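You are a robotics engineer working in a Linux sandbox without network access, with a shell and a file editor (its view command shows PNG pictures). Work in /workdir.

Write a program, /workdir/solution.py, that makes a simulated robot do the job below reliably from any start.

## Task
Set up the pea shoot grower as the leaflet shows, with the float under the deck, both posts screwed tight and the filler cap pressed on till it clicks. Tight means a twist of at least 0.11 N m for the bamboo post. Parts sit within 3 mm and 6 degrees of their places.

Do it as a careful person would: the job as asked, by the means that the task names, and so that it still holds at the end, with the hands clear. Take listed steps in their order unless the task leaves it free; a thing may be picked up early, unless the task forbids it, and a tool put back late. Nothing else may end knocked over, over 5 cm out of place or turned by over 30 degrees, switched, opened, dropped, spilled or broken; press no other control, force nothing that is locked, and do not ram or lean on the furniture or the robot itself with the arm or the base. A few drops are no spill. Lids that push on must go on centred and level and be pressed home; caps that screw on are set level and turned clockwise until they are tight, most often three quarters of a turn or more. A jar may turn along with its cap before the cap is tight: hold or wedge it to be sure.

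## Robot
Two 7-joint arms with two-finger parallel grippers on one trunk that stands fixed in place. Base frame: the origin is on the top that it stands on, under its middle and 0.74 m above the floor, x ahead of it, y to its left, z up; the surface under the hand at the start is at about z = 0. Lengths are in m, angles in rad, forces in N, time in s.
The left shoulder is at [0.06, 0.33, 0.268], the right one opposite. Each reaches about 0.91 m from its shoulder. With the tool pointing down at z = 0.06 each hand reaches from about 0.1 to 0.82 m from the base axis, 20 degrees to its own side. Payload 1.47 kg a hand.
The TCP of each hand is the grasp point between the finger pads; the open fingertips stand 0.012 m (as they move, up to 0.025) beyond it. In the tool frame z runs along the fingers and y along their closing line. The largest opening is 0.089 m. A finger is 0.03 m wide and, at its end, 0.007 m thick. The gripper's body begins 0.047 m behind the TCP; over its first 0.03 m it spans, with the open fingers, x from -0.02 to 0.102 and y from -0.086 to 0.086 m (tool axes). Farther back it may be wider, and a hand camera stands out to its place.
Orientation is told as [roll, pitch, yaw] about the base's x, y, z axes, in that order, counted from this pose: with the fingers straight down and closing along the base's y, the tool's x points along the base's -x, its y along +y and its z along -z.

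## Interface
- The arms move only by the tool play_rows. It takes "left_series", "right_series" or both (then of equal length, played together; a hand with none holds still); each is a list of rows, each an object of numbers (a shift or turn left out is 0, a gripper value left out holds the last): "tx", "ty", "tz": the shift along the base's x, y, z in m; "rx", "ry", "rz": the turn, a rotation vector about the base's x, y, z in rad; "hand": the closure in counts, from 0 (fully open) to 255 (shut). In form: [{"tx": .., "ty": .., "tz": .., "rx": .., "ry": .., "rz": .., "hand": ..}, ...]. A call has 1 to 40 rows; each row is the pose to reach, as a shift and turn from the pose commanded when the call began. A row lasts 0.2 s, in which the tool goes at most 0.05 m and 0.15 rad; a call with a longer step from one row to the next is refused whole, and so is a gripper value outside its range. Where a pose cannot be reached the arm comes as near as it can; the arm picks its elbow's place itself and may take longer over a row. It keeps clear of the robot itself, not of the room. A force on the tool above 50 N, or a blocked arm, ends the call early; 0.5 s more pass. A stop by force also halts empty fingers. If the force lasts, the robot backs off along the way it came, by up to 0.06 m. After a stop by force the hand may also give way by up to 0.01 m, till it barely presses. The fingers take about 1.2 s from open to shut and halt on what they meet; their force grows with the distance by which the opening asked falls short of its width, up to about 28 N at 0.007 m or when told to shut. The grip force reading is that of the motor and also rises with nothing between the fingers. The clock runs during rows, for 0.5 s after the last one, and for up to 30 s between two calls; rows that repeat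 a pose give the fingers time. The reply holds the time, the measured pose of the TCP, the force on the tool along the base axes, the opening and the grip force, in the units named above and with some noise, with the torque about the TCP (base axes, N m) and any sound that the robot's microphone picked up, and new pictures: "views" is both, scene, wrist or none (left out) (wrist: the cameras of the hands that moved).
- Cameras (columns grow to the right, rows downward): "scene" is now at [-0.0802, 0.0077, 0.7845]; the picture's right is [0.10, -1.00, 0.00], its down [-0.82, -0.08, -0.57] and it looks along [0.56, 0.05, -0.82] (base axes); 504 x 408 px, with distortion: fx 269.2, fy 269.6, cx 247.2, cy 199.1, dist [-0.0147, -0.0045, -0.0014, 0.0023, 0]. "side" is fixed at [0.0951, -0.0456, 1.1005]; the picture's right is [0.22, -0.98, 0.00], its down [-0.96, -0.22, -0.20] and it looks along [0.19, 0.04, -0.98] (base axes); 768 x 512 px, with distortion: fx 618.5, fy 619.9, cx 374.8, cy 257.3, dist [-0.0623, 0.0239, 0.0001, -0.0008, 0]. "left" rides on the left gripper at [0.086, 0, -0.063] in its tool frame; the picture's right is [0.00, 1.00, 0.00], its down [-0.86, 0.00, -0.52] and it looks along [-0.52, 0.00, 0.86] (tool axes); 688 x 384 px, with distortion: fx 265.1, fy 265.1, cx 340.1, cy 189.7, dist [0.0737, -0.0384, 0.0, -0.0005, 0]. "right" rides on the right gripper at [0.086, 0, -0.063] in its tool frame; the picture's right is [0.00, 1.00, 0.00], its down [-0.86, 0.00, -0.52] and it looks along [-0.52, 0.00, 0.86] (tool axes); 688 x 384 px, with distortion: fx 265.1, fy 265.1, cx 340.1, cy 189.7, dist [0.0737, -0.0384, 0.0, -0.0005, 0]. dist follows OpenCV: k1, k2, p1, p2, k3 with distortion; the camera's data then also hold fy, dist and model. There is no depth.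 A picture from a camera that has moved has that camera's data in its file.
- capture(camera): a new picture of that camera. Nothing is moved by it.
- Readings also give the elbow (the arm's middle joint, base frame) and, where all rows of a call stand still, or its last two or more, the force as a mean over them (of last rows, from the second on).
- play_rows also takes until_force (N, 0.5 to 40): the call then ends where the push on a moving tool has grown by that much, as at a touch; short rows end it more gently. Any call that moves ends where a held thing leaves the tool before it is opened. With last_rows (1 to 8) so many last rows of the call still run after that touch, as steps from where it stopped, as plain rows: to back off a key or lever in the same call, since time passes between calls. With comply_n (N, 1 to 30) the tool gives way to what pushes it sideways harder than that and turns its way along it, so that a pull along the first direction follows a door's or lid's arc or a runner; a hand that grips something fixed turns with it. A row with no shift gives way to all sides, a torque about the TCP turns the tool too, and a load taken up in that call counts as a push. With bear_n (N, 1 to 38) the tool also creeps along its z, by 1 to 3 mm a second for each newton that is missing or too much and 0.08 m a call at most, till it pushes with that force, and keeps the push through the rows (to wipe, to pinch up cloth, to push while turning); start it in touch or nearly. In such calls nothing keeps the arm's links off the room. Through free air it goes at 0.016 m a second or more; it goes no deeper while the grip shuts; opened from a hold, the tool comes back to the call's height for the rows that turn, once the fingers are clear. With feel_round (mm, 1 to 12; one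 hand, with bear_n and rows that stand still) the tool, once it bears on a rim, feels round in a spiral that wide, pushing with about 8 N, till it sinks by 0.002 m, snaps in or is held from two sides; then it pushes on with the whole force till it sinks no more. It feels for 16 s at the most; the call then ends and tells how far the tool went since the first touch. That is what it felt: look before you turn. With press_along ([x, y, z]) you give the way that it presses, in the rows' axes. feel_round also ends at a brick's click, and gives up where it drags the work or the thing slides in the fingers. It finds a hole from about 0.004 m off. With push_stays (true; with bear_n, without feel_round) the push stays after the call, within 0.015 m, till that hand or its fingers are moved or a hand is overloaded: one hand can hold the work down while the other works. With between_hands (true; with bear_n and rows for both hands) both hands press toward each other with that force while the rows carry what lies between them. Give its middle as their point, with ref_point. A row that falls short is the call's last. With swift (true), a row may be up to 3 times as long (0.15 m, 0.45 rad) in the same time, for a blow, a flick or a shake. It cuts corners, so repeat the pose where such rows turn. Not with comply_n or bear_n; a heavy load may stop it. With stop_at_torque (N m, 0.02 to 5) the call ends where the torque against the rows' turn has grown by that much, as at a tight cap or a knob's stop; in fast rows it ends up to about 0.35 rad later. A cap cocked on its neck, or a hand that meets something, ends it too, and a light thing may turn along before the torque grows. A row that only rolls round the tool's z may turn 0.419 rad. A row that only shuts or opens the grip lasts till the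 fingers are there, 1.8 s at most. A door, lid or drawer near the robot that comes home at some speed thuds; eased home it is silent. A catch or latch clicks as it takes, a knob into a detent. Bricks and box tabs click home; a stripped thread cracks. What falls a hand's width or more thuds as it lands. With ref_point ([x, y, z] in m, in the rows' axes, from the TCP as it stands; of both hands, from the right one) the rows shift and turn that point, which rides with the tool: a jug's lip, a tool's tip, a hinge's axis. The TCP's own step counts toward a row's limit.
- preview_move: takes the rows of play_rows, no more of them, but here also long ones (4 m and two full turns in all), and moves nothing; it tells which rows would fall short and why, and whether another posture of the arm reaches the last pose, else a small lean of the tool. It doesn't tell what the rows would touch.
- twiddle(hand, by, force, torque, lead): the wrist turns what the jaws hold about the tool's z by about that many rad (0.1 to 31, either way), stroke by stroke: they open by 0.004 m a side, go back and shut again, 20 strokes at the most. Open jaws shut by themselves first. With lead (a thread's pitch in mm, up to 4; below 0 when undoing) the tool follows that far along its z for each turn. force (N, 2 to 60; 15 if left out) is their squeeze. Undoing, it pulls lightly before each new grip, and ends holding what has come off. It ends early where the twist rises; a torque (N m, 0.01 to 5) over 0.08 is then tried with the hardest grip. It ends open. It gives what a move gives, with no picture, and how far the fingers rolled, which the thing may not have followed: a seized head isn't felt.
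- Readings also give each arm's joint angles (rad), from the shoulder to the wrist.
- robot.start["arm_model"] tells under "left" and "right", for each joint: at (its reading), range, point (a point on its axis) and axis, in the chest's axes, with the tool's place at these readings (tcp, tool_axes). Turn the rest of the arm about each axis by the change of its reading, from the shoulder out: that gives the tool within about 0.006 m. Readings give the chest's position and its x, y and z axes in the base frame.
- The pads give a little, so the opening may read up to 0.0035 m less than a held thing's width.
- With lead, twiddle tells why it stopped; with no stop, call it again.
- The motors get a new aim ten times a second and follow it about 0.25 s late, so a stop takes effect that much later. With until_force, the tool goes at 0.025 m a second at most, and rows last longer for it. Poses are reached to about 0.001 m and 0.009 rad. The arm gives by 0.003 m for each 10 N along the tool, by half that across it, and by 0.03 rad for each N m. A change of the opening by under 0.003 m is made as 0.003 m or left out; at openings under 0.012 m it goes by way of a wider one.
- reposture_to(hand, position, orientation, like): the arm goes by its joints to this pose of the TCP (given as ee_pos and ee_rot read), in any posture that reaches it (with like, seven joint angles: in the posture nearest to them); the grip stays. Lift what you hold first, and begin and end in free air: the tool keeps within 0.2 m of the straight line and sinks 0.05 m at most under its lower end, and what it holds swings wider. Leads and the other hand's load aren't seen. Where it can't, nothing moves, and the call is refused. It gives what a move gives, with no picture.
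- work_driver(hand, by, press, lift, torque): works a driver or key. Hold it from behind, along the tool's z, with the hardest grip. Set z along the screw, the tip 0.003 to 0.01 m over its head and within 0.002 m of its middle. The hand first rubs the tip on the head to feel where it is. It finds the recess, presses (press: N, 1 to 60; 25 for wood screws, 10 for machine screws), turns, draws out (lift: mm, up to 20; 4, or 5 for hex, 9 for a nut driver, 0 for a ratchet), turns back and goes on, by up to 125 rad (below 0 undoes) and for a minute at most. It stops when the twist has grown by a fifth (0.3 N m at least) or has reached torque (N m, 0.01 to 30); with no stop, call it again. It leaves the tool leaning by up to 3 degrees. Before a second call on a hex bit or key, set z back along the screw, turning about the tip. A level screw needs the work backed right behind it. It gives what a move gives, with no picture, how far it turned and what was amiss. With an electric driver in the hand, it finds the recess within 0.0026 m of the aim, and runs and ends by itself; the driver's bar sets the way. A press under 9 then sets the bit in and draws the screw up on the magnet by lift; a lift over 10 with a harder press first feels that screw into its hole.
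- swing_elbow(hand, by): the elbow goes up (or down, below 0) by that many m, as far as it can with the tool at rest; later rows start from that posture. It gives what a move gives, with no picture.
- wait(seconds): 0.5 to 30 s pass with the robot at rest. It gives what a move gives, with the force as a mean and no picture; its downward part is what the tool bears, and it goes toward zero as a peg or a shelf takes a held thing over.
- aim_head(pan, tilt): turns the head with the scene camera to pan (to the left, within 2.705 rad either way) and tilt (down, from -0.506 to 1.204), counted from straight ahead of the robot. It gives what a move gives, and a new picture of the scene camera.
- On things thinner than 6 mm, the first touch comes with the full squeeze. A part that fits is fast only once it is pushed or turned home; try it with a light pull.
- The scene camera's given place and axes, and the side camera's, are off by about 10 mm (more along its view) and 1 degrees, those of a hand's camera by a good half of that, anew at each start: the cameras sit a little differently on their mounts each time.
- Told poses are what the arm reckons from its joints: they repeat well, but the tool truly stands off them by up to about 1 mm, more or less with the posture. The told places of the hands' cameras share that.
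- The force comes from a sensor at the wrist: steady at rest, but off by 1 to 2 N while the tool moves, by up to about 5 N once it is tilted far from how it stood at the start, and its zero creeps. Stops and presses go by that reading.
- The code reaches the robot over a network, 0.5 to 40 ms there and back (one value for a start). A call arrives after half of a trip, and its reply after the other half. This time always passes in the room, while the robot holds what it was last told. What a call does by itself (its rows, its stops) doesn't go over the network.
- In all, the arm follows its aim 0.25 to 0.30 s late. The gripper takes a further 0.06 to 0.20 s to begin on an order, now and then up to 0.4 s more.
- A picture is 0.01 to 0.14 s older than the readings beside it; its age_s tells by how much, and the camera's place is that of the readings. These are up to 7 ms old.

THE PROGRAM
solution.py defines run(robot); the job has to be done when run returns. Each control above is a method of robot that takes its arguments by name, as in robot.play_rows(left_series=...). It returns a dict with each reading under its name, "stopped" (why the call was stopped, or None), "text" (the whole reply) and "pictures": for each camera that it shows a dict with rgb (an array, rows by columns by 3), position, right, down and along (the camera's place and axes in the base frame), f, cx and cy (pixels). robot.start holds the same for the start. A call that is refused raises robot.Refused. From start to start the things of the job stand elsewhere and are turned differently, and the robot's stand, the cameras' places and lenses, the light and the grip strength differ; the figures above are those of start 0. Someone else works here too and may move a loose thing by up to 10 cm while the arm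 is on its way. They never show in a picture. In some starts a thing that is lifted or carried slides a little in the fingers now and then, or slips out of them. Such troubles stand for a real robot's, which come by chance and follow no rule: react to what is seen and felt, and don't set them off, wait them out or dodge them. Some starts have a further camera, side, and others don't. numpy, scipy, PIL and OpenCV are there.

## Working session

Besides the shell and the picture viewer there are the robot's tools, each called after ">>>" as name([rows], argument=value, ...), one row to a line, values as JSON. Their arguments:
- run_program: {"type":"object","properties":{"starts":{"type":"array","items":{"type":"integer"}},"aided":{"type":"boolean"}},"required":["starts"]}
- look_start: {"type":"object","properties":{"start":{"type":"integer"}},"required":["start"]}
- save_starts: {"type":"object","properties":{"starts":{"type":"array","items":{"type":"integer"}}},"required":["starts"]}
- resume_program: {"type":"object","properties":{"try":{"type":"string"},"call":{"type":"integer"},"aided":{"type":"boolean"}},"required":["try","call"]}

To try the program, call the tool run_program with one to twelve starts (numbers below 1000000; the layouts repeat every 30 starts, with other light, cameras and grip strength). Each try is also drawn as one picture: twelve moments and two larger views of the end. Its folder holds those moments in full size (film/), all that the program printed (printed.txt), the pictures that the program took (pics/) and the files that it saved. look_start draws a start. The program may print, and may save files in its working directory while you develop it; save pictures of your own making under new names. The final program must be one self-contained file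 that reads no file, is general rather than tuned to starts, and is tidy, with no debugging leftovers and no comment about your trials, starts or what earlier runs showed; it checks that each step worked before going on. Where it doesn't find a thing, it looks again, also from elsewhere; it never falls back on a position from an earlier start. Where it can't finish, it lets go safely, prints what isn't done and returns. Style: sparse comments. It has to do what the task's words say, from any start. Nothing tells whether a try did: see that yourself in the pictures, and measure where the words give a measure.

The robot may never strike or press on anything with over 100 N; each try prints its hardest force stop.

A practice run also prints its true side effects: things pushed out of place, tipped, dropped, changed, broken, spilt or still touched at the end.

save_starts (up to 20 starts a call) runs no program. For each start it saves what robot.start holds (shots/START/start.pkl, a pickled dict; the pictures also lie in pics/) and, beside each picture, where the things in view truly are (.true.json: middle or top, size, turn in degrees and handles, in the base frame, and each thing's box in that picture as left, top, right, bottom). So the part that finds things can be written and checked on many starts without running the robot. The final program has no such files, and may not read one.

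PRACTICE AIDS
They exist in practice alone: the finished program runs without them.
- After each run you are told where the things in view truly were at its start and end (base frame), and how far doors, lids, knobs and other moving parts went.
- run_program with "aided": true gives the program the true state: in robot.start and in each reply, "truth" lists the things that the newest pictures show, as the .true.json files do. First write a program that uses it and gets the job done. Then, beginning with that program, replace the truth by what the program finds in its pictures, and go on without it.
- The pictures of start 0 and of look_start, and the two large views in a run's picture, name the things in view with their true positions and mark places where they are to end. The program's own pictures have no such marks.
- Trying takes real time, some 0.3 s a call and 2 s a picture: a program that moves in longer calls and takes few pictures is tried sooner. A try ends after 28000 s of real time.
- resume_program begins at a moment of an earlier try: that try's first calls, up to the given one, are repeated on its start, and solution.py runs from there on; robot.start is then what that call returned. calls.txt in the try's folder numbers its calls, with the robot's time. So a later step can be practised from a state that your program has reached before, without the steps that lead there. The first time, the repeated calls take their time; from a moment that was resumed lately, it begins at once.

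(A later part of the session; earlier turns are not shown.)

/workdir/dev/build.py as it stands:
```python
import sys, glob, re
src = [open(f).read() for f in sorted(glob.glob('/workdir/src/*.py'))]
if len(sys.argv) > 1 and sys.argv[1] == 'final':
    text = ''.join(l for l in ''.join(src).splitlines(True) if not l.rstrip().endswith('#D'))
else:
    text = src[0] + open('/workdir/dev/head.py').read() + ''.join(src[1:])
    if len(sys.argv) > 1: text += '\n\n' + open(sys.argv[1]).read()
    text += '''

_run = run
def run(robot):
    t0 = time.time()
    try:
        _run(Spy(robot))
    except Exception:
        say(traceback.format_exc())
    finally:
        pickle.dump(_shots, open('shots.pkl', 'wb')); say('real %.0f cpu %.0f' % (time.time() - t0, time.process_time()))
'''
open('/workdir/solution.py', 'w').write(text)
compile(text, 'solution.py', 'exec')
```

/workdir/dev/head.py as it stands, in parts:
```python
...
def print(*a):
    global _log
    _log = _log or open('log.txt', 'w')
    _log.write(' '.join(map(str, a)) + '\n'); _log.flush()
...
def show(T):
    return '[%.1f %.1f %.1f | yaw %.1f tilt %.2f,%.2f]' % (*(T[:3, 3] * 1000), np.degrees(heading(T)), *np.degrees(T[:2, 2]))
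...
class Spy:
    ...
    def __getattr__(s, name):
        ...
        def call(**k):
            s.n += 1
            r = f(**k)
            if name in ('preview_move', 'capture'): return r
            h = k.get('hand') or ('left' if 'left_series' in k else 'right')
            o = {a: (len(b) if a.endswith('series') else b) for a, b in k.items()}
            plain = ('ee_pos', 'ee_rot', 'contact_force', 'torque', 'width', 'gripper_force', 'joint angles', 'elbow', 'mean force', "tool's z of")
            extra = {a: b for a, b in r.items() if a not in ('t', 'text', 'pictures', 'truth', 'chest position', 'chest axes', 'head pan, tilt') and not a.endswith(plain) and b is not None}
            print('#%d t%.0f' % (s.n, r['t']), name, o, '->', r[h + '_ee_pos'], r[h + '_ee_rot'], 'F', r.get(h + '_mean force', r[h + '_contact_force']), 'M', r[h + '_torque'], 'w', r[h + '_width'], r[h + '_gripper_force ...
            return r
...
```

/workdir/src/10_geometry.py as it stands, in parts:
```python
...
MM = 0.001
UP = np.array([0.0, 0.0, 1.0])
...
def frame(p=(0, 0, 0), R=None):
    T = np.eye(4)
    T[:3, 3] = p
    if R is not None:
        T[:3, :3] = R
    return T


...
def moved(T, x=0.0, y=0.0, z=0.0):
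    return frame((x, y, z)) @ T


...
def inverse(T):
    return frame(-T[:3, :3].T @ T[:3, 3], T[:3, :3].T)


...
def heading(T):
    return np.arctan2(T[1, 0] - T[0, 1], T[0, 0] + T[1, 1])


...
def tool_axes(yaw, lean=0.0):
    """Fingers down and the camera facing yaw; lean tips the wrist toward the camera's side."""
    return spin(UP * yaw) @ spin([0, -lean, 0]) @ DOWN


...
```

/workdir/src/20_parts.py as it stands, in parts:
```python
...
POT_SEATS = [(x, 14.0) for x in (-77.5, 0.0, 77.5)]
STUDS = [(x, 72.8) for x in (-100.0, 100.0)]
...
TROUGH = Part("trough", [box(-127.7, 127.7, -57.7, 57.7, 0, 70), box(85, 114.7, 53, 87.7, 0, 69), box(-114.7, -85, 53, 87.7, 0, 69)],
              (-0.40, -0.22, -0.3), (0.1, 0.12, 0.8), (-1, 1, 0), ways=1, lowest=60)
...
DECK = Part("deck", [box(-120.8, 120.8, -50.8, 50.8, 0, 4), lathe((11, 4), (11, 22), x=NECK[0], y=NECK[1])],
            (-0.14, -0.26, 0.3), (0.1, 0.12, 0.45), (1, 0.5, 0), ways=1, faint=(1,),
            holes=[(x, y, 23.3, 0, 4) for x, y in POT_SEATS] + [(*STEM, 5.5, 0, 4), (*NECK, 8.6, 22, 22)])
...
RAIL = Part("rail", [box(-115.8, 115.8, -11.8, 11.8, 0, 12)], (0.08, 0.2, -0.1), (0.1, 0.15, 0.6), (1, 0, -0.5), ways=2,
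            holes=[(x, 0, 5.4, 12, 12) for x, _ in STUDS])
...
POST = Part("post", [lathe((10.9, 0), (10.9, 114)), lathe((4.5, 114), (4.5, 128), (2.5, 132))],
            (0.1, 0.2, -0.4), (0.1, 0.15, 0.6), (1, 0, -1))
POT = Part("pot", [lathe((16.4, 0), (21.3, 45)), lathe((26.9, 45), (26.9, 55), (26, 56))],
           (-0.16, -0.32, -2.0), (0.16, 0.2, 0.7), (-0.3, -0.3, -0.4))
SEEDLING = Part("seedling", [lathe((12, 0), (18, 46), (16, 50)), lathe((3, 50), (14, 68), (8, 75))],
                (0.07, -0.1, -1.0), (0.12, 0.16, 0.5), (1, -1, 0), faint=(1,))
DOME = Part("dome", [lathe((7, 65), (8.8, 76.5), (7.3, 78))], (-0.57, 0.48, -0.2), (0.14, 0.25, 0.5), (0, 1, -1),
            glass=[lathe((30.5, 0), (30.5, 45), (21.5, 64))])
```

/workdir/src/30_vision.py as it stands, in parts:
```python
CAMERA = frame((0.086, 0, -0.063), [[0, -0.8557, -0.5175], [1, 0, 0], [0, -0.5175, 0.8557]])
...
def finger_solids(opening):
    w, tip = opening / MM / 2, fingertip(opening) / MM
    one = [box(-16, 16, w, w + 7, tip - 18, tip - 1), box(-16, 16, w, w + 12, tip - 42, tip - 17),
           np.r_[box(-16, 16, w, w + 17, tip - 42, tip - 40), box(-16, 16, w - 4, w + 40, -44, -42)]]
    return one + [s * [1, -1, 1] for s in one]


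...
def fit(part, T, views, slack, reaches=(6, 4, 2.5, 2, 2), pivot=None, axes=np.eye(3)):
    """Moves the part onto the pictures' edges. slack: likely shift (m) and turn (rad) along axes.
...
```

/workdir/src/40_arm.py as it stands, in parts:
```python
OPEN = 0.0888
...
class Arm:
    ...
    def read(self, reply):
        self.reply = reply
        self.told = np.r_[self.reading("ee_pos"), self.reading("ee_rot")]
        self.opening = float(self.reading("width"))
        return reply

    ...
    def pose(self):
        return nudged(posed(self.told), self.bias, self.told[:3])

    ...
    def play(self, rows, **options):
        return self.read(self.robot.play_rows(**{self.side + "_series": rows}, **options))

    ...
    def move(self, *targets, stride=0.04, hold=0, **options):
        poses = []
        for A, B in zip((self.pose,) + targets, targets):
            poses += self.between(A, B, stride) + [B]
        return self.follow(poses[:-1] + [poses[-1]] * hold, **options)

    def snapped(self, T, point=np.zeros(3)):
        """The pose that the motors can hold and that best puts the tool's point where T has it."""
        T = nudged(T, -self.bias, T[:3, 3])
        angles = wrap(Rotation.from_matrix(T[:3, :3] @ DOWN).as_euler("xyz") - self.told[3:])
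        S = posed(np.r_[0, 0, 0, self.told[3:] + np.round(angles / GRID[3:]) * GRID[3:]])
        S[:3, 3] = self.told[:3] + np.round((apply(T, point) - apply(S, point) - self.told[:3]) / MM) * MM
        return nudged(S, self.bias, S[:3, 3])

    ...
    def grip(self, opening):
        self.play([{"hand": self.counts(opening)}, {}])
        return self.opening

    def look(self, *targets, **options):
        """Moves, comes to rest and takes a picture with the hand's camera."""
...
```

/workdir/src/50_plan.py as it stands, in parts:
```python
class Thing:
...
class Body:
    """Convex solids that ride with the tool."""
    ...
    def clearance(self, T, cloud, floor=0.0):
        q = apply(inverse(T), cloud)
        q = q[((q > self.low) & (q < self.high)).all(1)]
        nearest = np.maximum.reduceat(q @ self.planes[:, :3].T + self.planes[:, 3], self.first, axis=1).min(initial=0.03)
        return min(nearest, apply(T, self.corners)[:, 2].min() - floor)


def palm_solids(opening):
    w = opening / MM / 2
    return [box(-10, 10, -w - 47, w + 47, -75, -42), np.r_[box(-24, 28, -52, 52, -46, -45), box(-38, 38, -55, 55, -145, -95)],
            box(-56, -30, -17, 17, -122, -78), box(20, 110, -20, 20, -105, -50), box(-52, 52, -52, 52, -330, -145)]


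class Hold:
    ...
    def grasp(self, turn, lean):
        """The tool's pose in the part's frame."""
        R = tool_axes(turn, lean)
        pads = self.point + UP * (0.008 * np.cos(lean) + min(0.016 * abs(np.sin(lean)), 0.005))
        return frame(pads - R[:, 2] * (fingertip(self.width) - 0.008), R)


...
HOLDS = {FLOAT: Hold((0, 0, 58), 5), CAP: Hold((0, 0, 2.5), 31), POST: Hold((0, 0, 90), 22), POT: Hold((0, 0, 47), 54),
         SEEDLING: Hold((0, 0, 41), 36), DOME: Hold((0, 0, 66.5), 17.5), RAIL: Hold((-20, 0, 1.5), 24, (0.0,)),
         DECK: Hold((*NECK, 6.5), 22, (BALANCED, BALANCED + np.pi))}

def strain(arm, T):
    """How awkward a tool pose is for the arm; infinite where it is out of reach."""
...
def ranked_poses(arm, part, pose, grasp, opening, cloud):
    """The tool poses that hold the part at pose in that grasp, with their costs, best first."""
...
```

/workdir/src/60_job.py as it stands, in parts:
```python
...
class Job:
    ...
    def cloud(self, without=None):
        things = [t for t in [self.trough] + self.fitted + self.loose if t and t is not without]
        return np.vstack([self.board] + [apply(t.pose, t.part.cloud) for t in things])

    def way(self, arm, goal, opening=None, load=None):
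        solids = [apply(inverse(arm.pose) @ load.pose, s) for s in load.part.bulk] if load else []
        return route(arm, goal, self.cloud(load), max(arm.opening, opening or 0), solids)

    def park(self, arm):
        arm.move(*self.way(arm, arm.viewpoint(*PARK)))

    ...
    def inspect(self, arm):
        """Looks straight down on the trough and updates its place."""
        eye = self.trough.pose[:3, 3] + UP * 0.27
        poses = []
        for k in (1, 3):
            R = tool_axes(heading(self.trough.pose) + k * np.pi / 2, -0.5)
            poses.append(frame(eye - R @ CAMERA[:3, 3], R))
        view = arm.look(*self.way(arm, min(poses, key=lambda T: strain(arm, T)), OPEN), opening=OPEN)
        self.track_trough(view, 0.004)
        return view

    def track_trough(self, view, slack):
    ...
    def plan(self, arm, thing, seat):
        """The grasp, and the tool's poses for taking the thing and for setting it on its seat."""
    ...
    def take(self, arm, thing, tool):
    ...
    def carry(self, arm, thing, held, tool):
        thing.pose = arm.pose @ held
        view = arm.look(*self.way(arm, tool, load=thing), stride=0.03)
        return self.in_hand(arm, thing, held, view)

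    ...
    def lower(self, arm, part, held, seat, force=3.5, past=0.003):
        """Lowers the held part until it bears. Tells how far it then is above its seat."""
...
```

View /workdir/tmp/a.png

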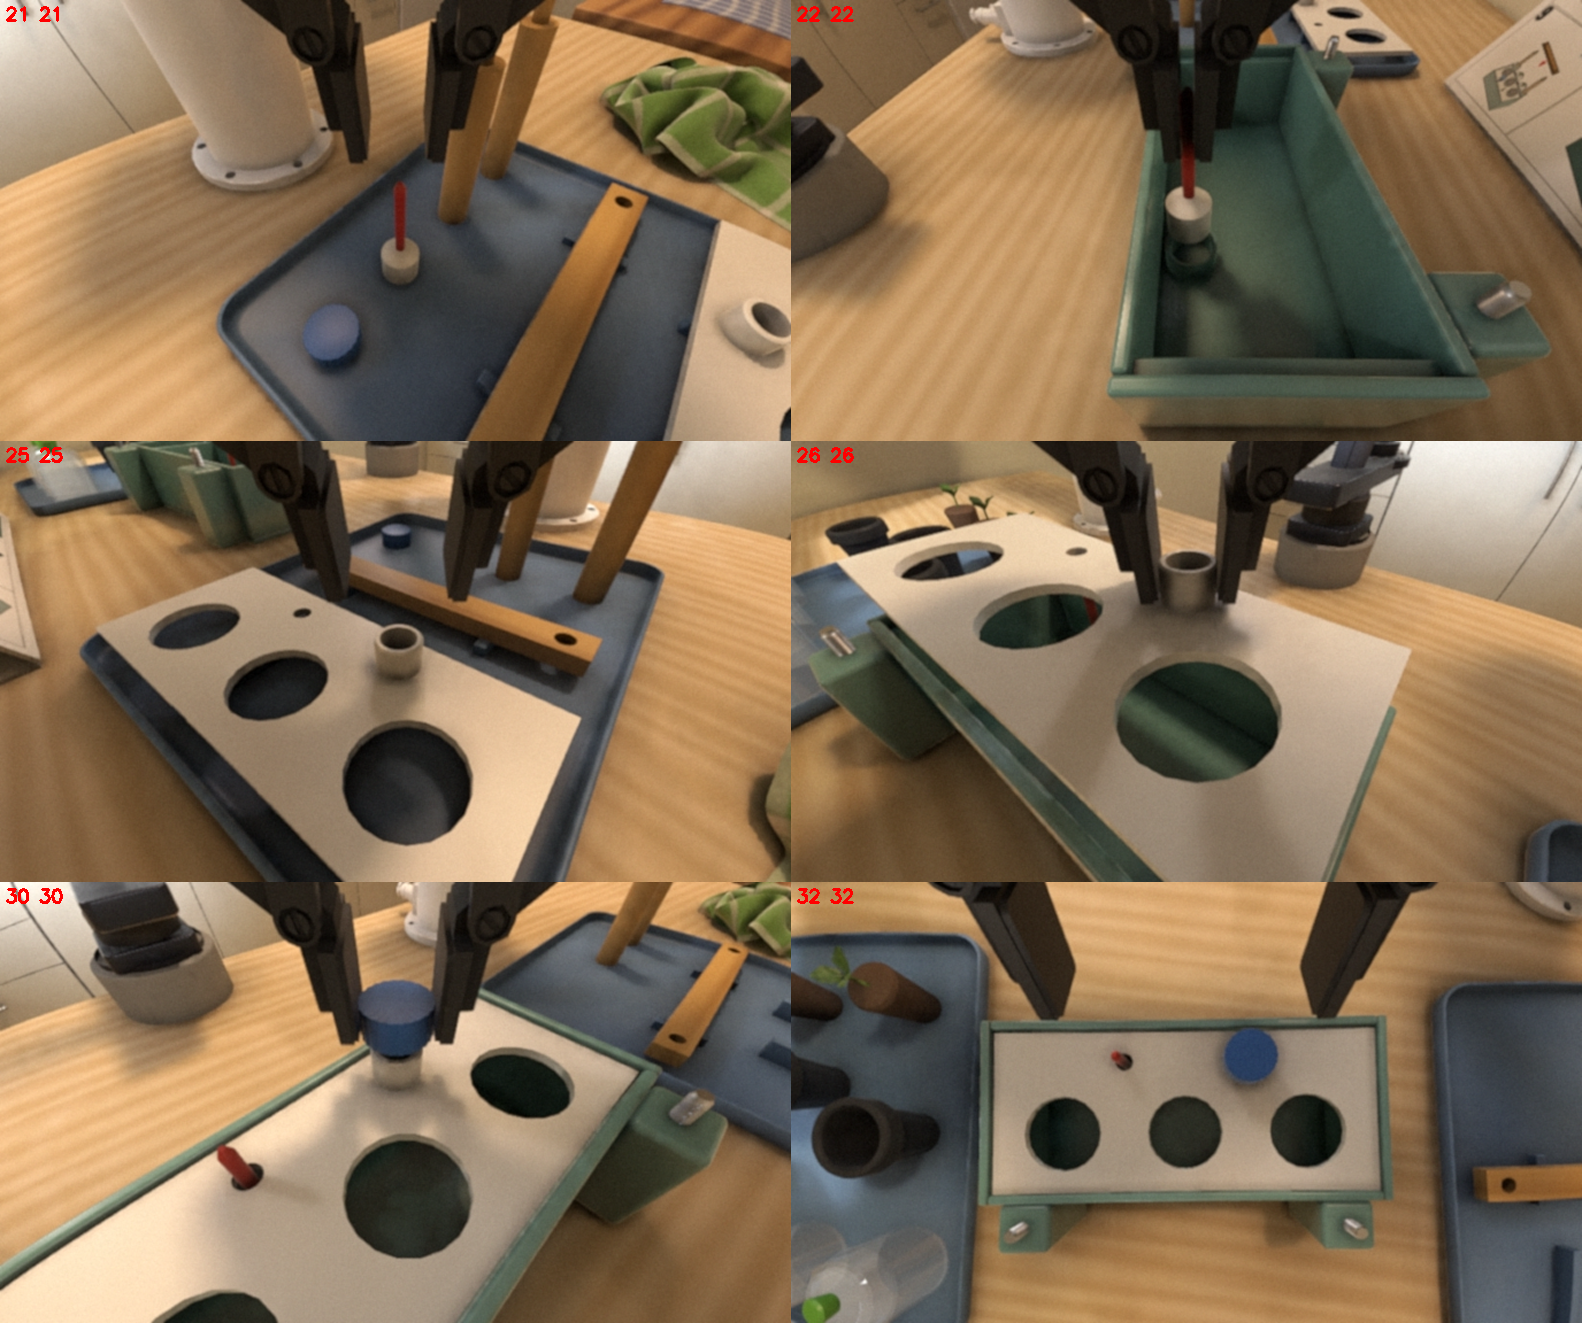

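```bash
cd /workdir; sed -i 's/DECK: Hold((\*NECK, 6.5)/DECK: Hold((*NECK, 8.5)/' src/50_plan.py
cat > tmp/t3.py <<E
import base64
STATE = '$(base64 -w0 runs/011_start0/state.pkl)'
E
cat >> tmp/t3.py <<'E'
def restore(robot):
    j = Job(robot); robot.n = 59
    tp, fitted, loose, j.board, arms = pickle.loads(base64.b64decode(STATE))
    P = {p.name: p for p in HOLDS}
    j.trough = Thing(TROUGH, tp); j.fitted = [Thing(P[n], moved(T, z=0.004 + 0.0025 * (n == 'filler cap'))) for n, T in fitted]; j.loose = [Thing(P[n], T) for n, T in loose]
    for a, (m, w) in zip((j.left, j.right), arms): a.mount, a.wood = m, w
    return j
def run(robot):
    j = restore(robot); a = j.left; j.inspect(a)
    for k, stud in enumerate(STUDS):
        part = POST
        thing = min((t for t in j.loose if t.part is part), key=lambda t: t.pose[1, 3])
        seat = lambda: j.trough.pose @ frame(np.array((*stud, 70)) * MM)
        A, B = j.plan(a, thing, seat())
        held = j.take(a, thing, A)
        held = j.carry(a, thing, held, moved(B, z=0.028))
        j.lower(a, part, held, seat())
        a.look()
        a.play([{}] * 5, bear_n=5, press_along=[0, 0, -1]); print('   post', show(inverse(seat()) @ a.pose @ held))
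        ref = list(map(float, (a.pose @ held)[:3, 3] - a.pose[:3, 3]))
        for i in range(3):
            a.play([{'rz': -0.1 * (n + 1)} for n in range(5)] + [{'rz': -0.5}] * 2, bear_n=5, press_along=[0, 0, -1], ref_point=list(map(float, (a.pose @ held)[:3, 3] - a.pose[:3, 3])), stop_at_torque=0.15)
            print('   post', show(inverse(seat()) @ a.pose @ held))
        a.grip(0.034)
        a.look()
        j.loose.remove(thing); thing.pose = seat(); j.fitted.append(thing)
        T = ranked_poses(a, POST, seat(), HOLDS[POST].grasp(0, 0), 0.034, j.cloud(thing))[0][1]
        a.move(a.snapped(T)); a.move(a.snapped(T))
        for i in range(3):
            a.read(robot.twiddle(hand='left', by=12, force=30, torque=0.16, lead=1.25)); print(a.reply['text'][:900])
            break
        a.look()
        j.inspect(a)
E
python3 dev/build.py tmp/t3.py
```

```text
(no output)
```

>>> resume_program(try="011_start0", call=59)

```text
start 0: the program ran to its end; ended at 314 s after 43 calls; force stops 0; side effects: none; picture: runs/012_start0/film.png
truly, at the start (base frame, m): grower trough middle [0.33, 0.02, 0.043], turned -85.0 degrees; water float middle [0.251, 0.321, 0.045], turned -84.0 degrees; pot deck middle [0.446, 0.377, 0.031], turned -84.0 degrees; plant pot middle [0.351, -0.2, 0.032], turned -87.0 degrees; seedling middle [0.246, -0.206, 0.041], turned -87.0 degrees; seedling dome middle [0.456, -0.195, 0.043], turned -87.0 degrees; plant pot middle [0.318, -0.279, 0.032], turned -31.0 degrees; seedling middle [0.251, -0.29, 0.041], turned -87.0 degrees; seedling dome middle [0.46, -0.28, 0.043], turned -87.0 degrees; plant pot middle [0.36, -0.37, 0.032], turned -87.0 degrees; seedling middle [0.255, -0.375, 0.041], turned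 -87.0 degrees; seedling dome middle [0.465, -0.365, 0.043], turned -87.0 degrees; bamboo rail middle [0.342, 0.366, 0.018], turned -84.0 degrees; filler cap middle [0.258, 0.262, 0.012], turned -84.0 degrees; bamboo post middle [0.238, 0.451, 0.07], turned -84.0 degrees; bamboo post middle [0.244, 0.386, 0.07], turned -84.0 degrees
truly, at the end (base frame, m): grower trough middle [0.331, 0.02, 0.043], turned -85.0 degrees; water float middle [0.288, -0.024, 0.049], turned -123.0 degrees; pot deck middle [0.317, 0.019, 0.075], turned -85.0 degrees; plant pot middle [0.351, -0.2, 0.032], turned -87.0 degrees; seedling middle [0.246, -0.206, 0.041], turned -87.0 degrees; seedling dome middle [0.456, -0.195, 0.043], turned -87.0 degrees; plant pot middle [0.318, -0.279, 0.032], turned -31.0 degrees; seedling middle [0.251, -0.29, 0.041], turned -87.0 degrees; seedling dome middle [0.46, -0.28, 0.043], turned -87.0 degrees; plant pot middle [0.36, -0.37, 0.032], turned -87.0 degrees; seedling middle [0.255, -0.375, 0.041], turned -87.0 degrees; seedling dome middle [0.465, -0.365, 0.043], turned -87.0 degrees; bamboo rail middle [0.342, 0.366, 0.018], turned -84.0 degrees; filler cap middle [0.283, 0.055, 0.084], turned -115.0 degrees; bamboo post middle [0.397, -0.075, 0.139], turned 137.0 degrees; bamboo post middle [0.379, 0.125, 0.139], turned 165.0 degrees
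real 251 cpu 2
```

```bash
cd /workdir; grep -v -e cand -e '^left_' -e '^right_' -e '^chest' -e '^head' runs/012_start0/log.txt | sed "s/'stopped': \"stopped in row \([0-9]*\) (left hand): the force on the tool changed by as much.*/TOUCH \1/; s/play_rows//; s/'left_series'/L/; s/j \[[^]]*\]//" | cut -c1-420
```

```text
#60 t142  {L: 3, 'views': 'wrist'} -> [0.2699, 0.015, 0.1733] [-0.002, 0.496, -3.049] F [1.14, -0.38, -0.03] M [0.1, 0.09, 0.04] w 0.0888 0.0  
  view 0 left bias [ 1.5  0.9 -0.6 -1.9 -0.3 -1.3]
  trough [315.9 19.7 0.0 | yaw -84.7 tilt 0.00,0.00] share 0.88 moved [-0.078  -0.0145]
  deck [-0.6 0.6 64.0 | yaw 0.0 tilt 0.00,0.00] share 0.97
  plan 0.30 [246.7 387.0 120.3 | yaw -165.0 tilt 8.27,2.22] [381.0 124.5 186.6 | yaw 140.3 tilt 6.59,-5.47]
#62 t145  {L: 12, 'views': 'wrist'} -> [0.2451, 0.3865, 0.1847] [0.0, -0.148, -2.876] F [0.3, 0.95, -0.79] M [-0.09, 0.03, -0.01] w 0.04 0.0  
  view 1 left bias [ 1.4  1.  -0.8 -1.1 -0.6 -1. ]
  close look [244.5 386.1 3.7 | yaw 0.0 tilt 0.00,0.00] share 0.95
#63 t145  {L: 1} -> [0.2453, 0.3856, 0.1721] [0.0, -0.15, -2.876] F [0.5, 0.3, -0.7] M [-0.06, 0.08, -0.01] w 0.04 0.0  
#64 t148  {L: 13, 'until_force': 4} -> [0.2459, 0.3856, 0.1214] [0.0, -0.148, -2.876] F [0.1, 0.0, -0.2] M [-0.01, 0.02, 0.01] w 0.04 0.0  
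#65 t150  {L: 2} -> [0.2459, 0.3856, 0.1213] [0.0, -0.148, -2.876] F [0.08, 0.14, -0.24] M [-0.05, 0.02, 0.01] w 0.0216 28.4  
#66 t155  {L: 20, 'views': 'wrist'} -> [0.3797, 0.1236, 0.216] [-0.005, -0.155, 2.447] F [0.71, 0.21, -0.6] M [-0.04, 0.11, 0.0] w 0.0216 28.7  
  view 2 left bias [ 1.3  0.7 -0.4 -1.1 -1.  -0.1]
  in hand [0.2 0.3 0.1 | yaw -0.0 tilt -0.09,-0.19] share 0.86
  trough [314.7 19.5 0.0 | yaw -84.9 tilt 0.00,0.00] share 0.97 moved [-1.1328 -0.2246]
  deck [-0.4 1.1 64.0 | yaw 0.0 tilt 0.00,0.00] share 0.83
#67 t155  {L: 1} -> [0.3798, 0.1227, 0.2159] [0.002, -0.148, 2.447] F [1.0, 0.4, -0.4] M [-0.07, 0.15, 0.01] w 0.0216 27.6  
#68 t159  {L: 22, 'until_force': 3.5} -> [0.3793, 0.1234, 0.1929] [0.0, -0.147, 2.447] F [3.1, 0.3, -0.5] M [-0.01, 0.06, 0.01] w 0.0216 27.7  {TOUCH 17
  lowered to [-0.2 0.8 5.8 | yaw 29.9 tilt -0.03,-0.34]
#69 t160  {L: 3, 'views': 'wrist'} -> [0.3793, 0.1234, 0.1929] [0.0, -0.147, 2.447] F [3.19, 0.43, -0.53] M [-0.01, 0.06, 0.01] w 0.0216 27.6  
  view 3 left bias [ 1.   0.8 -0.5 -1.5 -0.8 -0.3]
#70 t162  {L: 5, 'bear_n': 5, 'press_along': [0, 0, -1]} -> [0.3793, 0.1233, 0.1929] [0.0, -0.148, 2.447] F [1.48, 2.03, 4.26] M [0.05, 0.12, 0.01] w 0.0216 27.6  
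   post [-0.2 0.4 5.7 | yaw 29.9 tilt -0.01,-0.29]
#71 t164  {L: 7, 'bear_n': 5, 'press_along': [0, 0, -1], 'ref_point': [-0.0016230440543861802, 0.001751800841903517, -0.116742232488046], 'stop_at_torque': 0.15} -> [0.3787, 0.1228, 0.1929] [0.002, -0.15, 1.948] F [2.21, 2.0, 5.51] M [-0.03, 0.19, -0.02] w 0.0216 27.6  
   post [-0.4 0.6 5.7 | yaw 1.3 tilt -0.07,-0.15]
#72 t166  {L: 7, 'bear_n': 5, 'press_along': [0, 0, -1], 'ref_point': [-0.0007935569886952654, 0.0024681632886500576, -0.1167378702982516], 'stop_at_torque': 0.15} -> [0.3775, 0.1229, 0.1928] [0.002, -0.15, 1.45] F [2.66, 1.7, 4.68] M [0.09, 0.15, 0.01] w 0.0216 27.4  
   post [-0.6 0.8 5.6 | yaw -27.2 tilt -0.12,-0.15]
#73 t168  {L: 7, 'bear_n': 5, 'press_along': [0, 0, -1], 'ref_point': [0.0005762255490159851, 0.0025688163669215502, -0.11673697388177774], 'stop_at_torque': 0.15} -> [0.3766, 0.123, 0.1927] [0.0, -0.156, 0.948] F [3.68, 2.46, 4.83] M [-0.02, 0.08, -0.01] w 0.0216 27.6  
   post [-0.5 1.8 5.5 | yaw -56.0 tilt 0.01,-0.43]
#74 t170  {L: 2} -> [0.3767, 0.123, 0.1927] [0.002, -0.156, 0.946] F [1.07, 0.33, -0.01] M [-0.03, 0.14, 0.01] w 0.0344 0.1  
#75 t171  {L: 3, 'views': 'wrist'} -> [0.3766, 0.123, 0.1926] [0.002, -0.156, 0.946] F [0.93, 0.2, -0.1] M [0.0, 0.13, 0.01] w 0.0344 0.1  
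  view 4 left bias [ 1.   0.7 -0.5 -2.4 -0.1 -0.2]
#76 t174  {L: 13} -> [0.3766, 0.1246, 0.1823] [0.003, 0.003, 2.45] F [0.7, 0.3, 0.1] M [-0.05, 0.1, -0.01] w 0.0344 0.0  
#77 t175  {L: 1} -> [0.3773, 0.1253, 0.1855] [-0.003, -0.002, 2.449] F [0.9, 0.4, 0.1] M [-0.05, 0.13, -0.02] w 0.0344 0.0  
#78 t217 twiddle {'hand': 'left', 'by': 12, 'force': 30, 'torque': 0.16, 'lead': 1.25} -> [0.3779, 0.1246, 0.1841] [0.006, 0.007, -0.134] F [0.78, 0.21, -0.01] M [-0.03, 0.12, -0.01] w 0.0323 0.0  {'fingers rolled': 12.008, 'strokes': 5}
t: 217.2
fingers rolled: 12.008
strokes: 5
#79 t218  {L: 3, 'views': 'wrist'} -> [0.3779, 0.1246, 0.1841] [0.006, 0.007, -0.134] F [0.86, 0.37, 0.04] M [-0.03, 0.14, -0.02] w 0.0323 0.1  
  view 5 left bias [ 0.8  0.7 -0.2 -1.5  0.5 -0.1]
#80 t224  {L: 25} -> [0.2914, 0.038, 0.2035] [0.009, 0.402, 2.54] F [0.7, -0.3, -0.1] M [0.05, 0.09, -0.02] w 0.0888 0.0  
#81 t226  {L: 10, 'views': 'wrist'} -> [0.2691, 0.0141, 0.1738] [-0.005, 0.496, -3.056] F [1.81, -0.4, -0.19] M [0.05, 0.29, 0.02] w 0.0888 0.0  
  view 6 left bias [ 0.8  0.8 -0.4 -1.4 -1.3 -0.4]
  trough [315.7 19.7 0.0 | yaw -84.9 tilt 0.00,0.00] share 0.92 moved [0.9292 0.1695]
  deck [-0.5 0.8 64.0 | yaw 0.0 tilt 0.00,0.00] share 0.94
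  plan 0.00 [237.9 450.8 118.4 | yaw -150.0 tilt 0.00,0.00] [397.1 -73.4 184.5 | yaw 125.1 tilt 0.00,0.00]
#83 t230  {L: 13, 'views': 'wrist'} -> [0.2364, 0.4504, 0.1825] [-0.002, -0.002, -2.619] F [1.01, 1.14, -0.33] M [-0.05, 0.13, -0.01] w 0.0403 0.0  
  view 7 left bias [ 1.2  1.   0.  -0.6 -2.1 -0.1]
  close look [237.7 450.2 4.0 | yaw 0.0 tilt 0.00,0.00] share 0.97
#84 t230  {L: 1} -> [0.237, 0.4487, 0.1708] [-0.002, -0.002, -2.618] F [0.8, 0.5, -0.2] M [-0.06, 0.11, 0.0] w 0.0403 0.0  
#85 t234  {L: 14, 'until_force': 4} -> [0.2359, 0.4503, 0.1189] [-0.002, -0.002, -2.618] F [1.2, 0.3, -0.2] M [-0.03, 0.19, -0.01] w 0.0403 0.0  
#86 t235  {L: 2} -> [0.2359, 0.4503, 0.1189] [-0.002, -0.002, -2.618] F [0.94, 0.25, -0.17] M [-0.03, 0.16, -0.01] w 0.0221 28.2  
#87 t242  {L: 31, 'views': 'wrist'} -> [0.3961, -0.0746, 0.2121] [0.0, -0.002, 2.184] F [1.05, 0.47, -0.72] M [-0.08, 0.18, 0.0] w 0.0221 28.5  
  view 8 left bias [ 1.1  1.  -0.3 -1.4 -1.9 -1.1]
  in hand [0.9 -0.4 0.3 | yaw -0.0 tilt -0.55,0.02] share 0.82
  trough [315.4 19.9 0.0 | yaw -85.0 tilt 0.00,0.00] share 0.88 moved [-0.2534  0.2333]
  deck [-0.2 0.8 64.0 | yaw 0.0 tilt 0.00,0.00] share 0.66
#88 t243  {L: 1} -> [0.3947, -0.0746, 0.2122] [-0.006, -0.009, 2.182] F [0.7, 0.1, -0.3] M [-0.01, 0.11, 0.0] w 0.0221 27.6  
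#89 t247  {L: 21, 'until_force': 3.5} -> [0.3949, -0.0742, 0.1903] [-0.01, -0.007, 2.183] F [0.3, 0.8, 0.2] M [-0.08, 0.15, -0.01] w 0.0221 28.5  {TOUCH 17
  lowered to [-0.4 -0.2 5.3 | yaw 0.0 tilt -0.04,-0.37]
#90 t248  {L: 3, 'views': 'wrist'} -> [0.3951, -0.0741, 0.1903] [-0.009, -0.009, 2.183] F [-0.97, 0.91, 0.36] M [-0.09, 0.19, 0.0] w 0.0221 28.1  
  view 9 left bias [ 1.3  0.6 -0.3 -2.1 -2.  -0.4]
#91 t250  {L: 5, 'bear_n': 5, 'press_along': [0, 0, -1]} -> [0.3953, -0.0743, 0.1904] [-0.007, -0.007, 2.183] F [-2.33, 2.31, 4.3] M [-0.02, 0.34, 0.01] w 0.0221 28.9  
   post [0.5 -0.0 5.5 | yaw 0.1 tilt -0.17,-0.22]
#92 t251  {L: 7, 'bear_n': 5, 'press_along': [0, 0, -1], 'ref_point': [0.00010311836697540766, -7.191437805192935e-05, -0.11466030914621511], 'stop_at_torque': 0.15} -> [0.3962, -0.0739, 0.19] [-0.005, -0.003, 1.684] F [-2.19, 2.68, 4.89] M [0.03, 0.33, 0.01] w 0.0221 27.9  
   post [0.6 0.8 5.1 | yaw -28.5 tilt -0.45,-0.08]
#93 t253  {L: 7, 'bear_n': 5, 'press_along': [0, 0, -1], 'ref_point': [2.3469049996616143e-05, -0.0005138727240691782, -0.11465922414968696], 'stop_at_torque': 0.15} -> [0.3966, -0.0741, 0.1899] [-0.005, -0.007, 1.185] F [-1.96, 3.94, 5.41] M [0.12, 0.29, 0.01] w 0.0221 28.1  
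   post [0.3 1.3 5.0 | yaw -57.1 tilt -0.20,-0.04]
#94 t255  {L: 7, 'bear_n': 5, 'press_along': [0, 0, -1], 'ref_point': [9.104013600064187e-05, 4.2567841362861625e-05, -0.11466033402294588], 'stop_at_torque': 0.15} -> [0.3972, -0.0743, 0.19] [-0.005, -0.007, 0.687] F [-2.29, 3.27, 4.62] M [0.1, 0.28, -0.01] w 0.0221 28.4  
   post [0.5 2.0 5.1 | yaw -85.7 tilt -0.16,-0.01]
#95 t257  {L: 2} -> [0.3965, -0.0741, 0.19] [-0.007, -0.009, 0.686] F [0.27, 0.31, 0.38] M [-0.02, 0.06, -0.01] w 0.0336 0.1  
#96 t258  {L: 3, 'views': 'wrist'} -> [0.3965, -0.0741, 0.19] [-0.007, -0.009, 0.686] F [0.61, 0.27, 0.41] M [-0.03, 0.06, -0.01] w 0.0336 0.1  
  view 10 left bias [ 0.7  0.6 -0.1 -1.6 -1.  -1. ]
#97 t262  {L: 13} -> [0.3951, -0.0751, 0.1826] [-0.002, 0.0, 2.191] F [1.0, -0.1, 0.4] M [-0.01, 0.14, 0.0] w 0.0336 0.1  
#98 t262  {L: 1} -> [0.3956, -0.0738, 0.1839] [-0.002, 0.0, 2.18] F [0.7, 0.8, 0.1] M [-0.12, 0.1, 0.0] w 0.0336 0.0  
#99 t304 twiddle {'hand': 'left', 'by': 12, 'force': 30, 'torque': 0.16, 'lead': 1.25} -> [0.3959, -0.0744, 0.1816] [-0.005, 0.007, -0.408] F [0.47, 0.37, -0.03] M [-0.05, 0.05, -0.01] w 0.0323 0.1  {'fingers rolled': 12.008, 'strokes': 5}
t: 303.9
fingers rolled: 12.008
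strokes: 5
#100 t305  {L: 3, 'views': 'wrist'} -> [0.3959, -0.0744, 0.1816] [-0.005, 0.007, -0.408] F [0.44, 0.31, 0.0] M [-0.01, 0.05, -0.01] w 0.0323 0.0  
  view 11 left bias [ 0.6  0.5 -0.3 -1.2 -0.2 -1.3]
#101 t311  {L: 26} -> [0.3019, -0.0075, 0.2337] [0.0, 0.373, 2.299] F [0.5, 0.0, 0.4] M [0.04, 0.08, -0.02] w 0.0888 0.1  
#102 t314  {L: 13, 'views': 'wrist'} -> [0.2693, 0.0149, 0.1741] [0.0, 0.497, -3.054] F [1.42, -0.36, -0.01] M [0.03, 0.2, 0.02] w 0.0888 0.1  
  view 12 left bias [ 1.4  0.8 -0.3 -0.7 -1.9 -1.4]
  trough [316.5 19.2 0.0 | yaw -85.0 tilt 0.00,0.00] share 0.90 moved [ 1.0806 -0.6953]
  deck [-0.6 0.7 64.0 | yaw 0.0 tilt 0.00,0.00] share 0.93
real 251 cpu 2
```

```bash
cd /workdir; tail -2 runs/012_start0/calls.txt; grep -n twiddle runs/012_start0/calls.txt; python3 - <<'E'
s=open('tmp/t3.py').read()
s=s[:s.index('def run')].replace('robot.n = 59','robot.n = 100')+'''def run(robot):
    j = restore(robot); a = j.left
    for i in range(3):
        a.read(robot.twiddle(hand='left', by=20, force=30, torque=0.16, lead=1.25)); print(a.reply['text'][:900])
        if a.reply['fingers rolled'] < 19: break
    a.look()
    a.grip(0)
    a.play([{}] * 4)
    for i in range(6):
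        a.play([{'rz': -0.01}, {'rz': -0.02}] + [{'rz': -0.02}] * 3)
    a.grip(0.034); a.play([{}] * 4)
    a.look()
'''
open('tmp/t4.py','w').write(s)
E
python3 dev/build.py tmp/t4.py
```

```text
101 310.9 s play_rows
102 314.0 s play_rows
78:78 217.2 s twiddle
99:99 303.9 s twiddle
```

>>> resume_program(try="012_start0", call=100)

```text
start 0: the program ran to its end; ended at 356 s after 13 calls; force stops 0; side effects: none; picture: runs/013_start0/film.png
truly, at the start (base frame, m): grower trough middle [0.33, 0.02, 0.043], turned -85.0 degrees; water float middle [0.251, 0.321, 0.045], turned -84.0 degrees; pot deck middle [0.446, 0.377, 0.031], turned -84.0 degrees; plant pot middle [0.351, -0.2, 0.032], turned -87.0 degrees; seedling middle [0.246, -0.206, 0.041], turned -87.0 degrees; seedling dome middle [0.456, -0.195, 0.043], turned -87.0 degrees; plant pot middle [0.318, -0.279, 0.032], turned -31.0 degrees; seedling middle [0.251, -0.29, 0.041], turned -87.0 degrees; seedling dome middle [0.46, -0.28, 0.043], turned -87.0 degrees; plant pot middle [0.36, -0.37, 0.032], turned -87.0 degrees; seedling middle [0.255, -0.375, 0.041], turned -87.0 degrees; seedling dome middle [0.465, -0.365, 0.043], turned -87.0 degrees; bamboo rail middle [0.342, 0.366, 0.018], turned -84.0 degrees; filler cap middle [0.258, 0.262, 0.012], turned -84.0 degrees; bamboo post middle [0.238, 0.451, 0.07], turned -84.0 degrees; bamboo post middle [0.244, 0.386, 0.07], turned -84.0 degrees
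truly, at the end (base frame, m): grower trough middle [0.331, 0.02, 0.043], turned -85.0 degrees; water float middle [0.288, -0.024, 0.049], turned -123.0 degrees; pot deck middle [0.317, 0.019, 0.075], turned -85.0 degrees; plant pot middle [0.351, -0.2, 0.032], turned -87.0 degrees; seedling middle [0.246, -0.206, 0.041], turned -87.0 degrees; seedling dome middle [0.456, -0.195, 0.043], turned -87.0 degrees; plant pot middle [0.318, -0.279, 0.032], turned -31.0 degrees; seedling middle [0.251, -0.29, 0.041], turned -87.0 degrees; seedling dome middle [0.46, -0.28, 0.043], turned -87.0 degrees; plant pot middle [0.36, -0.37, 0.032], turned -87.0 degrees; seedling middle [0.255, -0.375, 0.041], turned -87.0 degrees; seedling dome middle [0.465, -0.365, 0.043], turned -87.0 degrees; bamboo rail middle [0.342, 0.366, 0.018], turned -84.0 degrees; filler cap middle [0.283, 0.055, 0.084], turned -115.0 degrees; bamboo post middle [0.397, -0.074, 0.138], turned -169.0 degrees; bamboo post middle [0.379, 0.125, 0.139], turned 163.0 degrees
real 81 cpu 1
```

```bash
cd /workdir; cat > dev/log.sh <<'E'
#!/bin/bash
grep -v -e ' cand ' -e '^left_' -e '^right_' -e '^chest' -e '^head' -e '^t: ' $1/log.txt | sed "s/'stopped': \"stopped in row \([0-9]*\) ([a-z]* hand): the force on the tool changed by as much.*/TOUCH \1/; s/play_rows//; s/'left_series'/L/; s/'right_series'/R/; s/j \[[^]]*\]//; s/'ref_point': \[[^]]*\]/ref/; s/, 'views': 'wrist'//; s/, 'press_along': \[0, 0, -1\]//"
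E
chmod +x dev/log.sh; dev/log.sh runs/013_start0 | cut -c1-500
```

```text
#101 t340 twiddle {'hand': 'left', 'by': 20, 'force': 30, 'torque': 0.16, 'lead': 1.25} -> [0.396, -0.0742, 0.1854] [0.005, 0.011, 1.555] F [0.2, 0.89, -0.49] M [-0.12, 0.05, -0.01] w 0.0323 0.0  {'stopped': 'the twist at the wrist rose to the torque asked for', 'fingers rolled': 5.149, 'strokes': 4}
fingers rolled: 5.149
strokes: 4
stopped: the twist at the wrist rose to the torque
#102 t341  {L: 3} -> [0.396, -0.0742, 0.1854] [0.005, 0.011, 1.555] F [0.26, 0.69, -0.5] M [-0.1, 0.07, -0.01] w 0.0323 0.1  
  view 0 left bias [ 1.2  0.6 -0.5 -1.3 -0.3  0.1]
#103 t342  {L: 2} -> [0.396, -0.0742, 0.1854] [0.005, 0.011, 1.555] F [0.2, 0.68, -0.49] M [-0.12, 0.04, -0.01] w 0.0221 28.2  
#104 t343  {L: 4} -> [0.396, -0.0742, 0.1854] [0.005, 0.011, 1.555] F [0.16, 0.63, -0.45] M [-0.08, 0.03, 0.0] w 0.0221 27.3  
#105 t345  {L: 5} -> [0.3959, -0.0742, 0.1854] [0.005, 0.01, 1.541] F [0.12, 0.21, -0.26] M [-0.05, 0.08, 0.17] w 0.0221 27.4  
#106 t346  {L: 5} -> [0.3959, -0.0742, 0.1854] [0.005, 0.01, 1.52] F [-0.13, -0.02, -0.44] M [-0.02, 0.02, 0.18] w 0.0221 27.8  
#107 t348  {L: 5} -> [0.3959, -0.0742, 0.1854] [0.005, 0.011, 1.501] F [-0.05, 0.29, -0.16] M [-0.07, 0.0, 0.18] w 0.0221 27.8  
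#108 t350  {L: 5} -> [0.396, -0.0742, 0.1854] [0.005, 0.011, 1.485] F [0.07, 0.19, -0.42] M [-0.05, 0.01, 0.19] w 0.0221 27.6  
#109 t351  {L: 5} -> [0.396, -0.0743, 0.1853] [0.005, 0.01, 1.466] F [0.27, -0.32, -0.32] M [0.0, 0.05, 0.24] w 0.0221 28.4  
#110 t352  {L: 5} -> [0.3959, -0.0744, 0.1854] [0.005, 0.01, 1.447] F [0.25, -0.13, -0.33] M [-0.06, 0.07, 0.26] w 0.0221 27.3  
#111 t354  {L: 2} -> [0.3959, -0.0744, 0.1853] [0.005, 0.01, 1.438] F [0.4, 0.25, -0.3] M [-0.04, 0.05, 0.0] w 0.0344 0.1  
#112 t355  {L: 4} -> [0.3959, -0.0744, 0.1853] [0.005, 0.01, 1.438] F [0.43, 0.32, -0.28] M [-0.04, 0.08, 0.0] w 0.0344 0.0  
#113 t356  {L: 3} -> [0.3959, -0.0744, 0.1853] [0.005, 0.01, 1.438] F [0.45, 0.32, -0.27] M [-0.05, 0.05, 0.0] w 0.0344 0.1  
  view 1 left bias [ 1.2  0.9 -0.6 -2.6 -1.2  0.6]
real 81 cpu 1
```

```bash
cd /workdir; python3 - <<'E'
s=open('src/60_job.py').read()
a=s.index("        poses = []\n        for k in (1, 3):"); b=s.index("        self.track_trough(view, 0.004)")
s=s[:a]+'''        body, cloud, poses = Body(finger_solids(OPEN) + palm_solids(OPEN)), self.cloud(), []
        for k, rise in product((1, 3), (0, 0.03, 0.06, 0.09)):
            R = tool_axes(heading(self.trough.pose) + k * np.pi / 2, -0.5)
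            T = frame(eye + UP * rise - R @ CAMERA[:3, 3], R)
            poses.append((strain(arm, T) + 10 * rise + 9 * (body.clearance(T, cloud) < 0.016), T))
        view = arm.look(*self.way(arm, min(poses, key=lambda p: p[0])[1], OPEN), opening=OPEN)
'''+s[b:]
open('src/60_job.py','w').write(s)
s=open('tmp/t3.py').read()
s=s[:s.index('def run')].replace('robot.n = 59','robot.n = 100')+'''def run(robot):
    j = restore(robot); a = j.left
    j.loose = [t for t in j.loose if t.part is not POST]
    j.fitted += [Thing(POST, j.trough.pose @ frame(np.array((*s, 72)) * MM)) for s in STUDS]
    a.move(moved(a.pose, z=0.08)); j.park(a); a = j.right; j.inspect(a)
    steps = [(p, DECK, (*s, z), h) for p, z, h in ((POT, -41, 0.055), (SEEDLING, -38, 0.065), (DOME, 4, 0.045)) for s in POT_SEATS[:2]] + [(RAIL, TROUGH, (0, 72.8, 186), 0.028)]
    for part, carrier, off, hover in steps:
        print('==', part.name)
        if part is RAIL: j.park(a); a = j.left
        thing = max((t for t in j.loose if t.part is part), key=lambda t: t.pose[1, 3])
        seat = lambda: next(t for t in [j.trough] + j.fitted if t.part is carrier).pose @ frame(np.array(off) * MM)
        drop = 0.0145 if part is SEEDLING else 0
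        A, B = j.plan(a, thing, moved(seat(), z=drop))
        held = j.take(a, thing, A)
        held = j.carry(a, thing, held, moved(B, z=hover - drop))
        j.lower(a, part, held, moved(seat(), z=drop), past=0 if drop else 0.003)
        a.grip(HOLDS[part].loose)
        j.loose.remove(thing); thing.pose = seat(); j.fitted.append(thing)
        v = a.look(moved(a.pose, z=0.05))
        T, share = fit(part, thing.pose, [v], [.002, .002, .001, .02, .02, .01 * (not part.round)]); print('  check', show(inverse(thing.pose) @ T), share)
    j.inspect(a)
'''
open('tmp/t5.py','w').write(s)
E
python3 dev/build.py tmp/t5.py
```

```text
(no output)
```

>>> resume_program(try="012_start0", call=100)

```text
start 0: the program ran to its end; ended at 516 s after 85 calls; force stops 0; side effects: grow plug broken; grow plug broken; picture: runs/014_start0/film.png
truly, at the start (base frame, m): grower trough middle [0.33, 0.02, 0.043], turned -85.0 degrees; water float middle [0.251, 0.321, 0.045], turned -84.0 degrees; pot deck middle [0.446, 0.377, 0.031], turned -84.0 degrees; plant pot middle [0.351, -0.2, 0.032], turned -87.0 degrees; seedling middle [0.246, -0.206, 0.041], turned -87.0 degrees; seedling dome middle [0.456, -0.195, 0.043], turned -87.0 degrees; plant pot middle [0.318, -0.279, 0.032], turned -31.0 degrees; seedling middle [0.251, -0.29, 0.041], turned -87.0 degrees; seedling dome middle [0.46, -0.28, 0.043], turned -87.0 degrees; plant pot middle [0.36, -0.37, 0.032], turned -87.0 degrees; seedling middle [0.255, -0.375, 0.041], turned -87.0 degrees; seedling dome middle [0.465, -0.365, 0.043], turned -87.0 degrees; bamboo rail middle [0.342, 0.366, 0.018], turned -84.0 degrees; filler cap middle [0.258, 0.262, 0.012], turned -84.0 degrees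; bamboo post middle [0.238, 0.451, 0.07], turned -84.0 degrees; bamboo post middle [0.244, 0.386, 0.07], turned -84.0 degrees
truly, at the end (base frame, m): grower trough middle [0.331, 0.02, 0.043], turned -85.0 degrees; water float middle [0.288, -0.024, 0.049], turned -123.0 degrees; pot deck middle [0.317, 0.019, 0.075], turned -85.0 degrees; plant pot middle [0.325, 0.097, 0.053], turned -173.0 degrees; seedling middle [0.326, 0.096, 0.066], turned 77.0 degrees; seedling dome middle [0.325, 0.097, 0.108], turned 83.0 degrees; plant pot middle [0.33, 0.019, 0.053], turned -55.0 degrees; seedling middle [0.328, 0.018, 0.066], turned -81.0 degrees; seedling dome middle [0.329, 0.019, 0.108], turned -67.0 degrees; plant pot middle [0.36, -0.37, 0.032], turned -87.0 degrees; seedling middle [0.255, -0.375, 0.041], turned -87.0 degrees; seedling dome middle [0.465, -0.365, 0.043], turned -87.0 degrees; bamboo rail middle [0.388, 0.025, 0.194], turned -85.0 degrees; filler cap middle [0.283, 0.055, 0.084], turned -115.0 degrees; bamboo post middle [0.397, -0.074, 0.139], turned 138.0 degrees; bamboo post middle [0.379, 0.125, 0.139], turned 163.0 degrees
real 341 cpu 4
```

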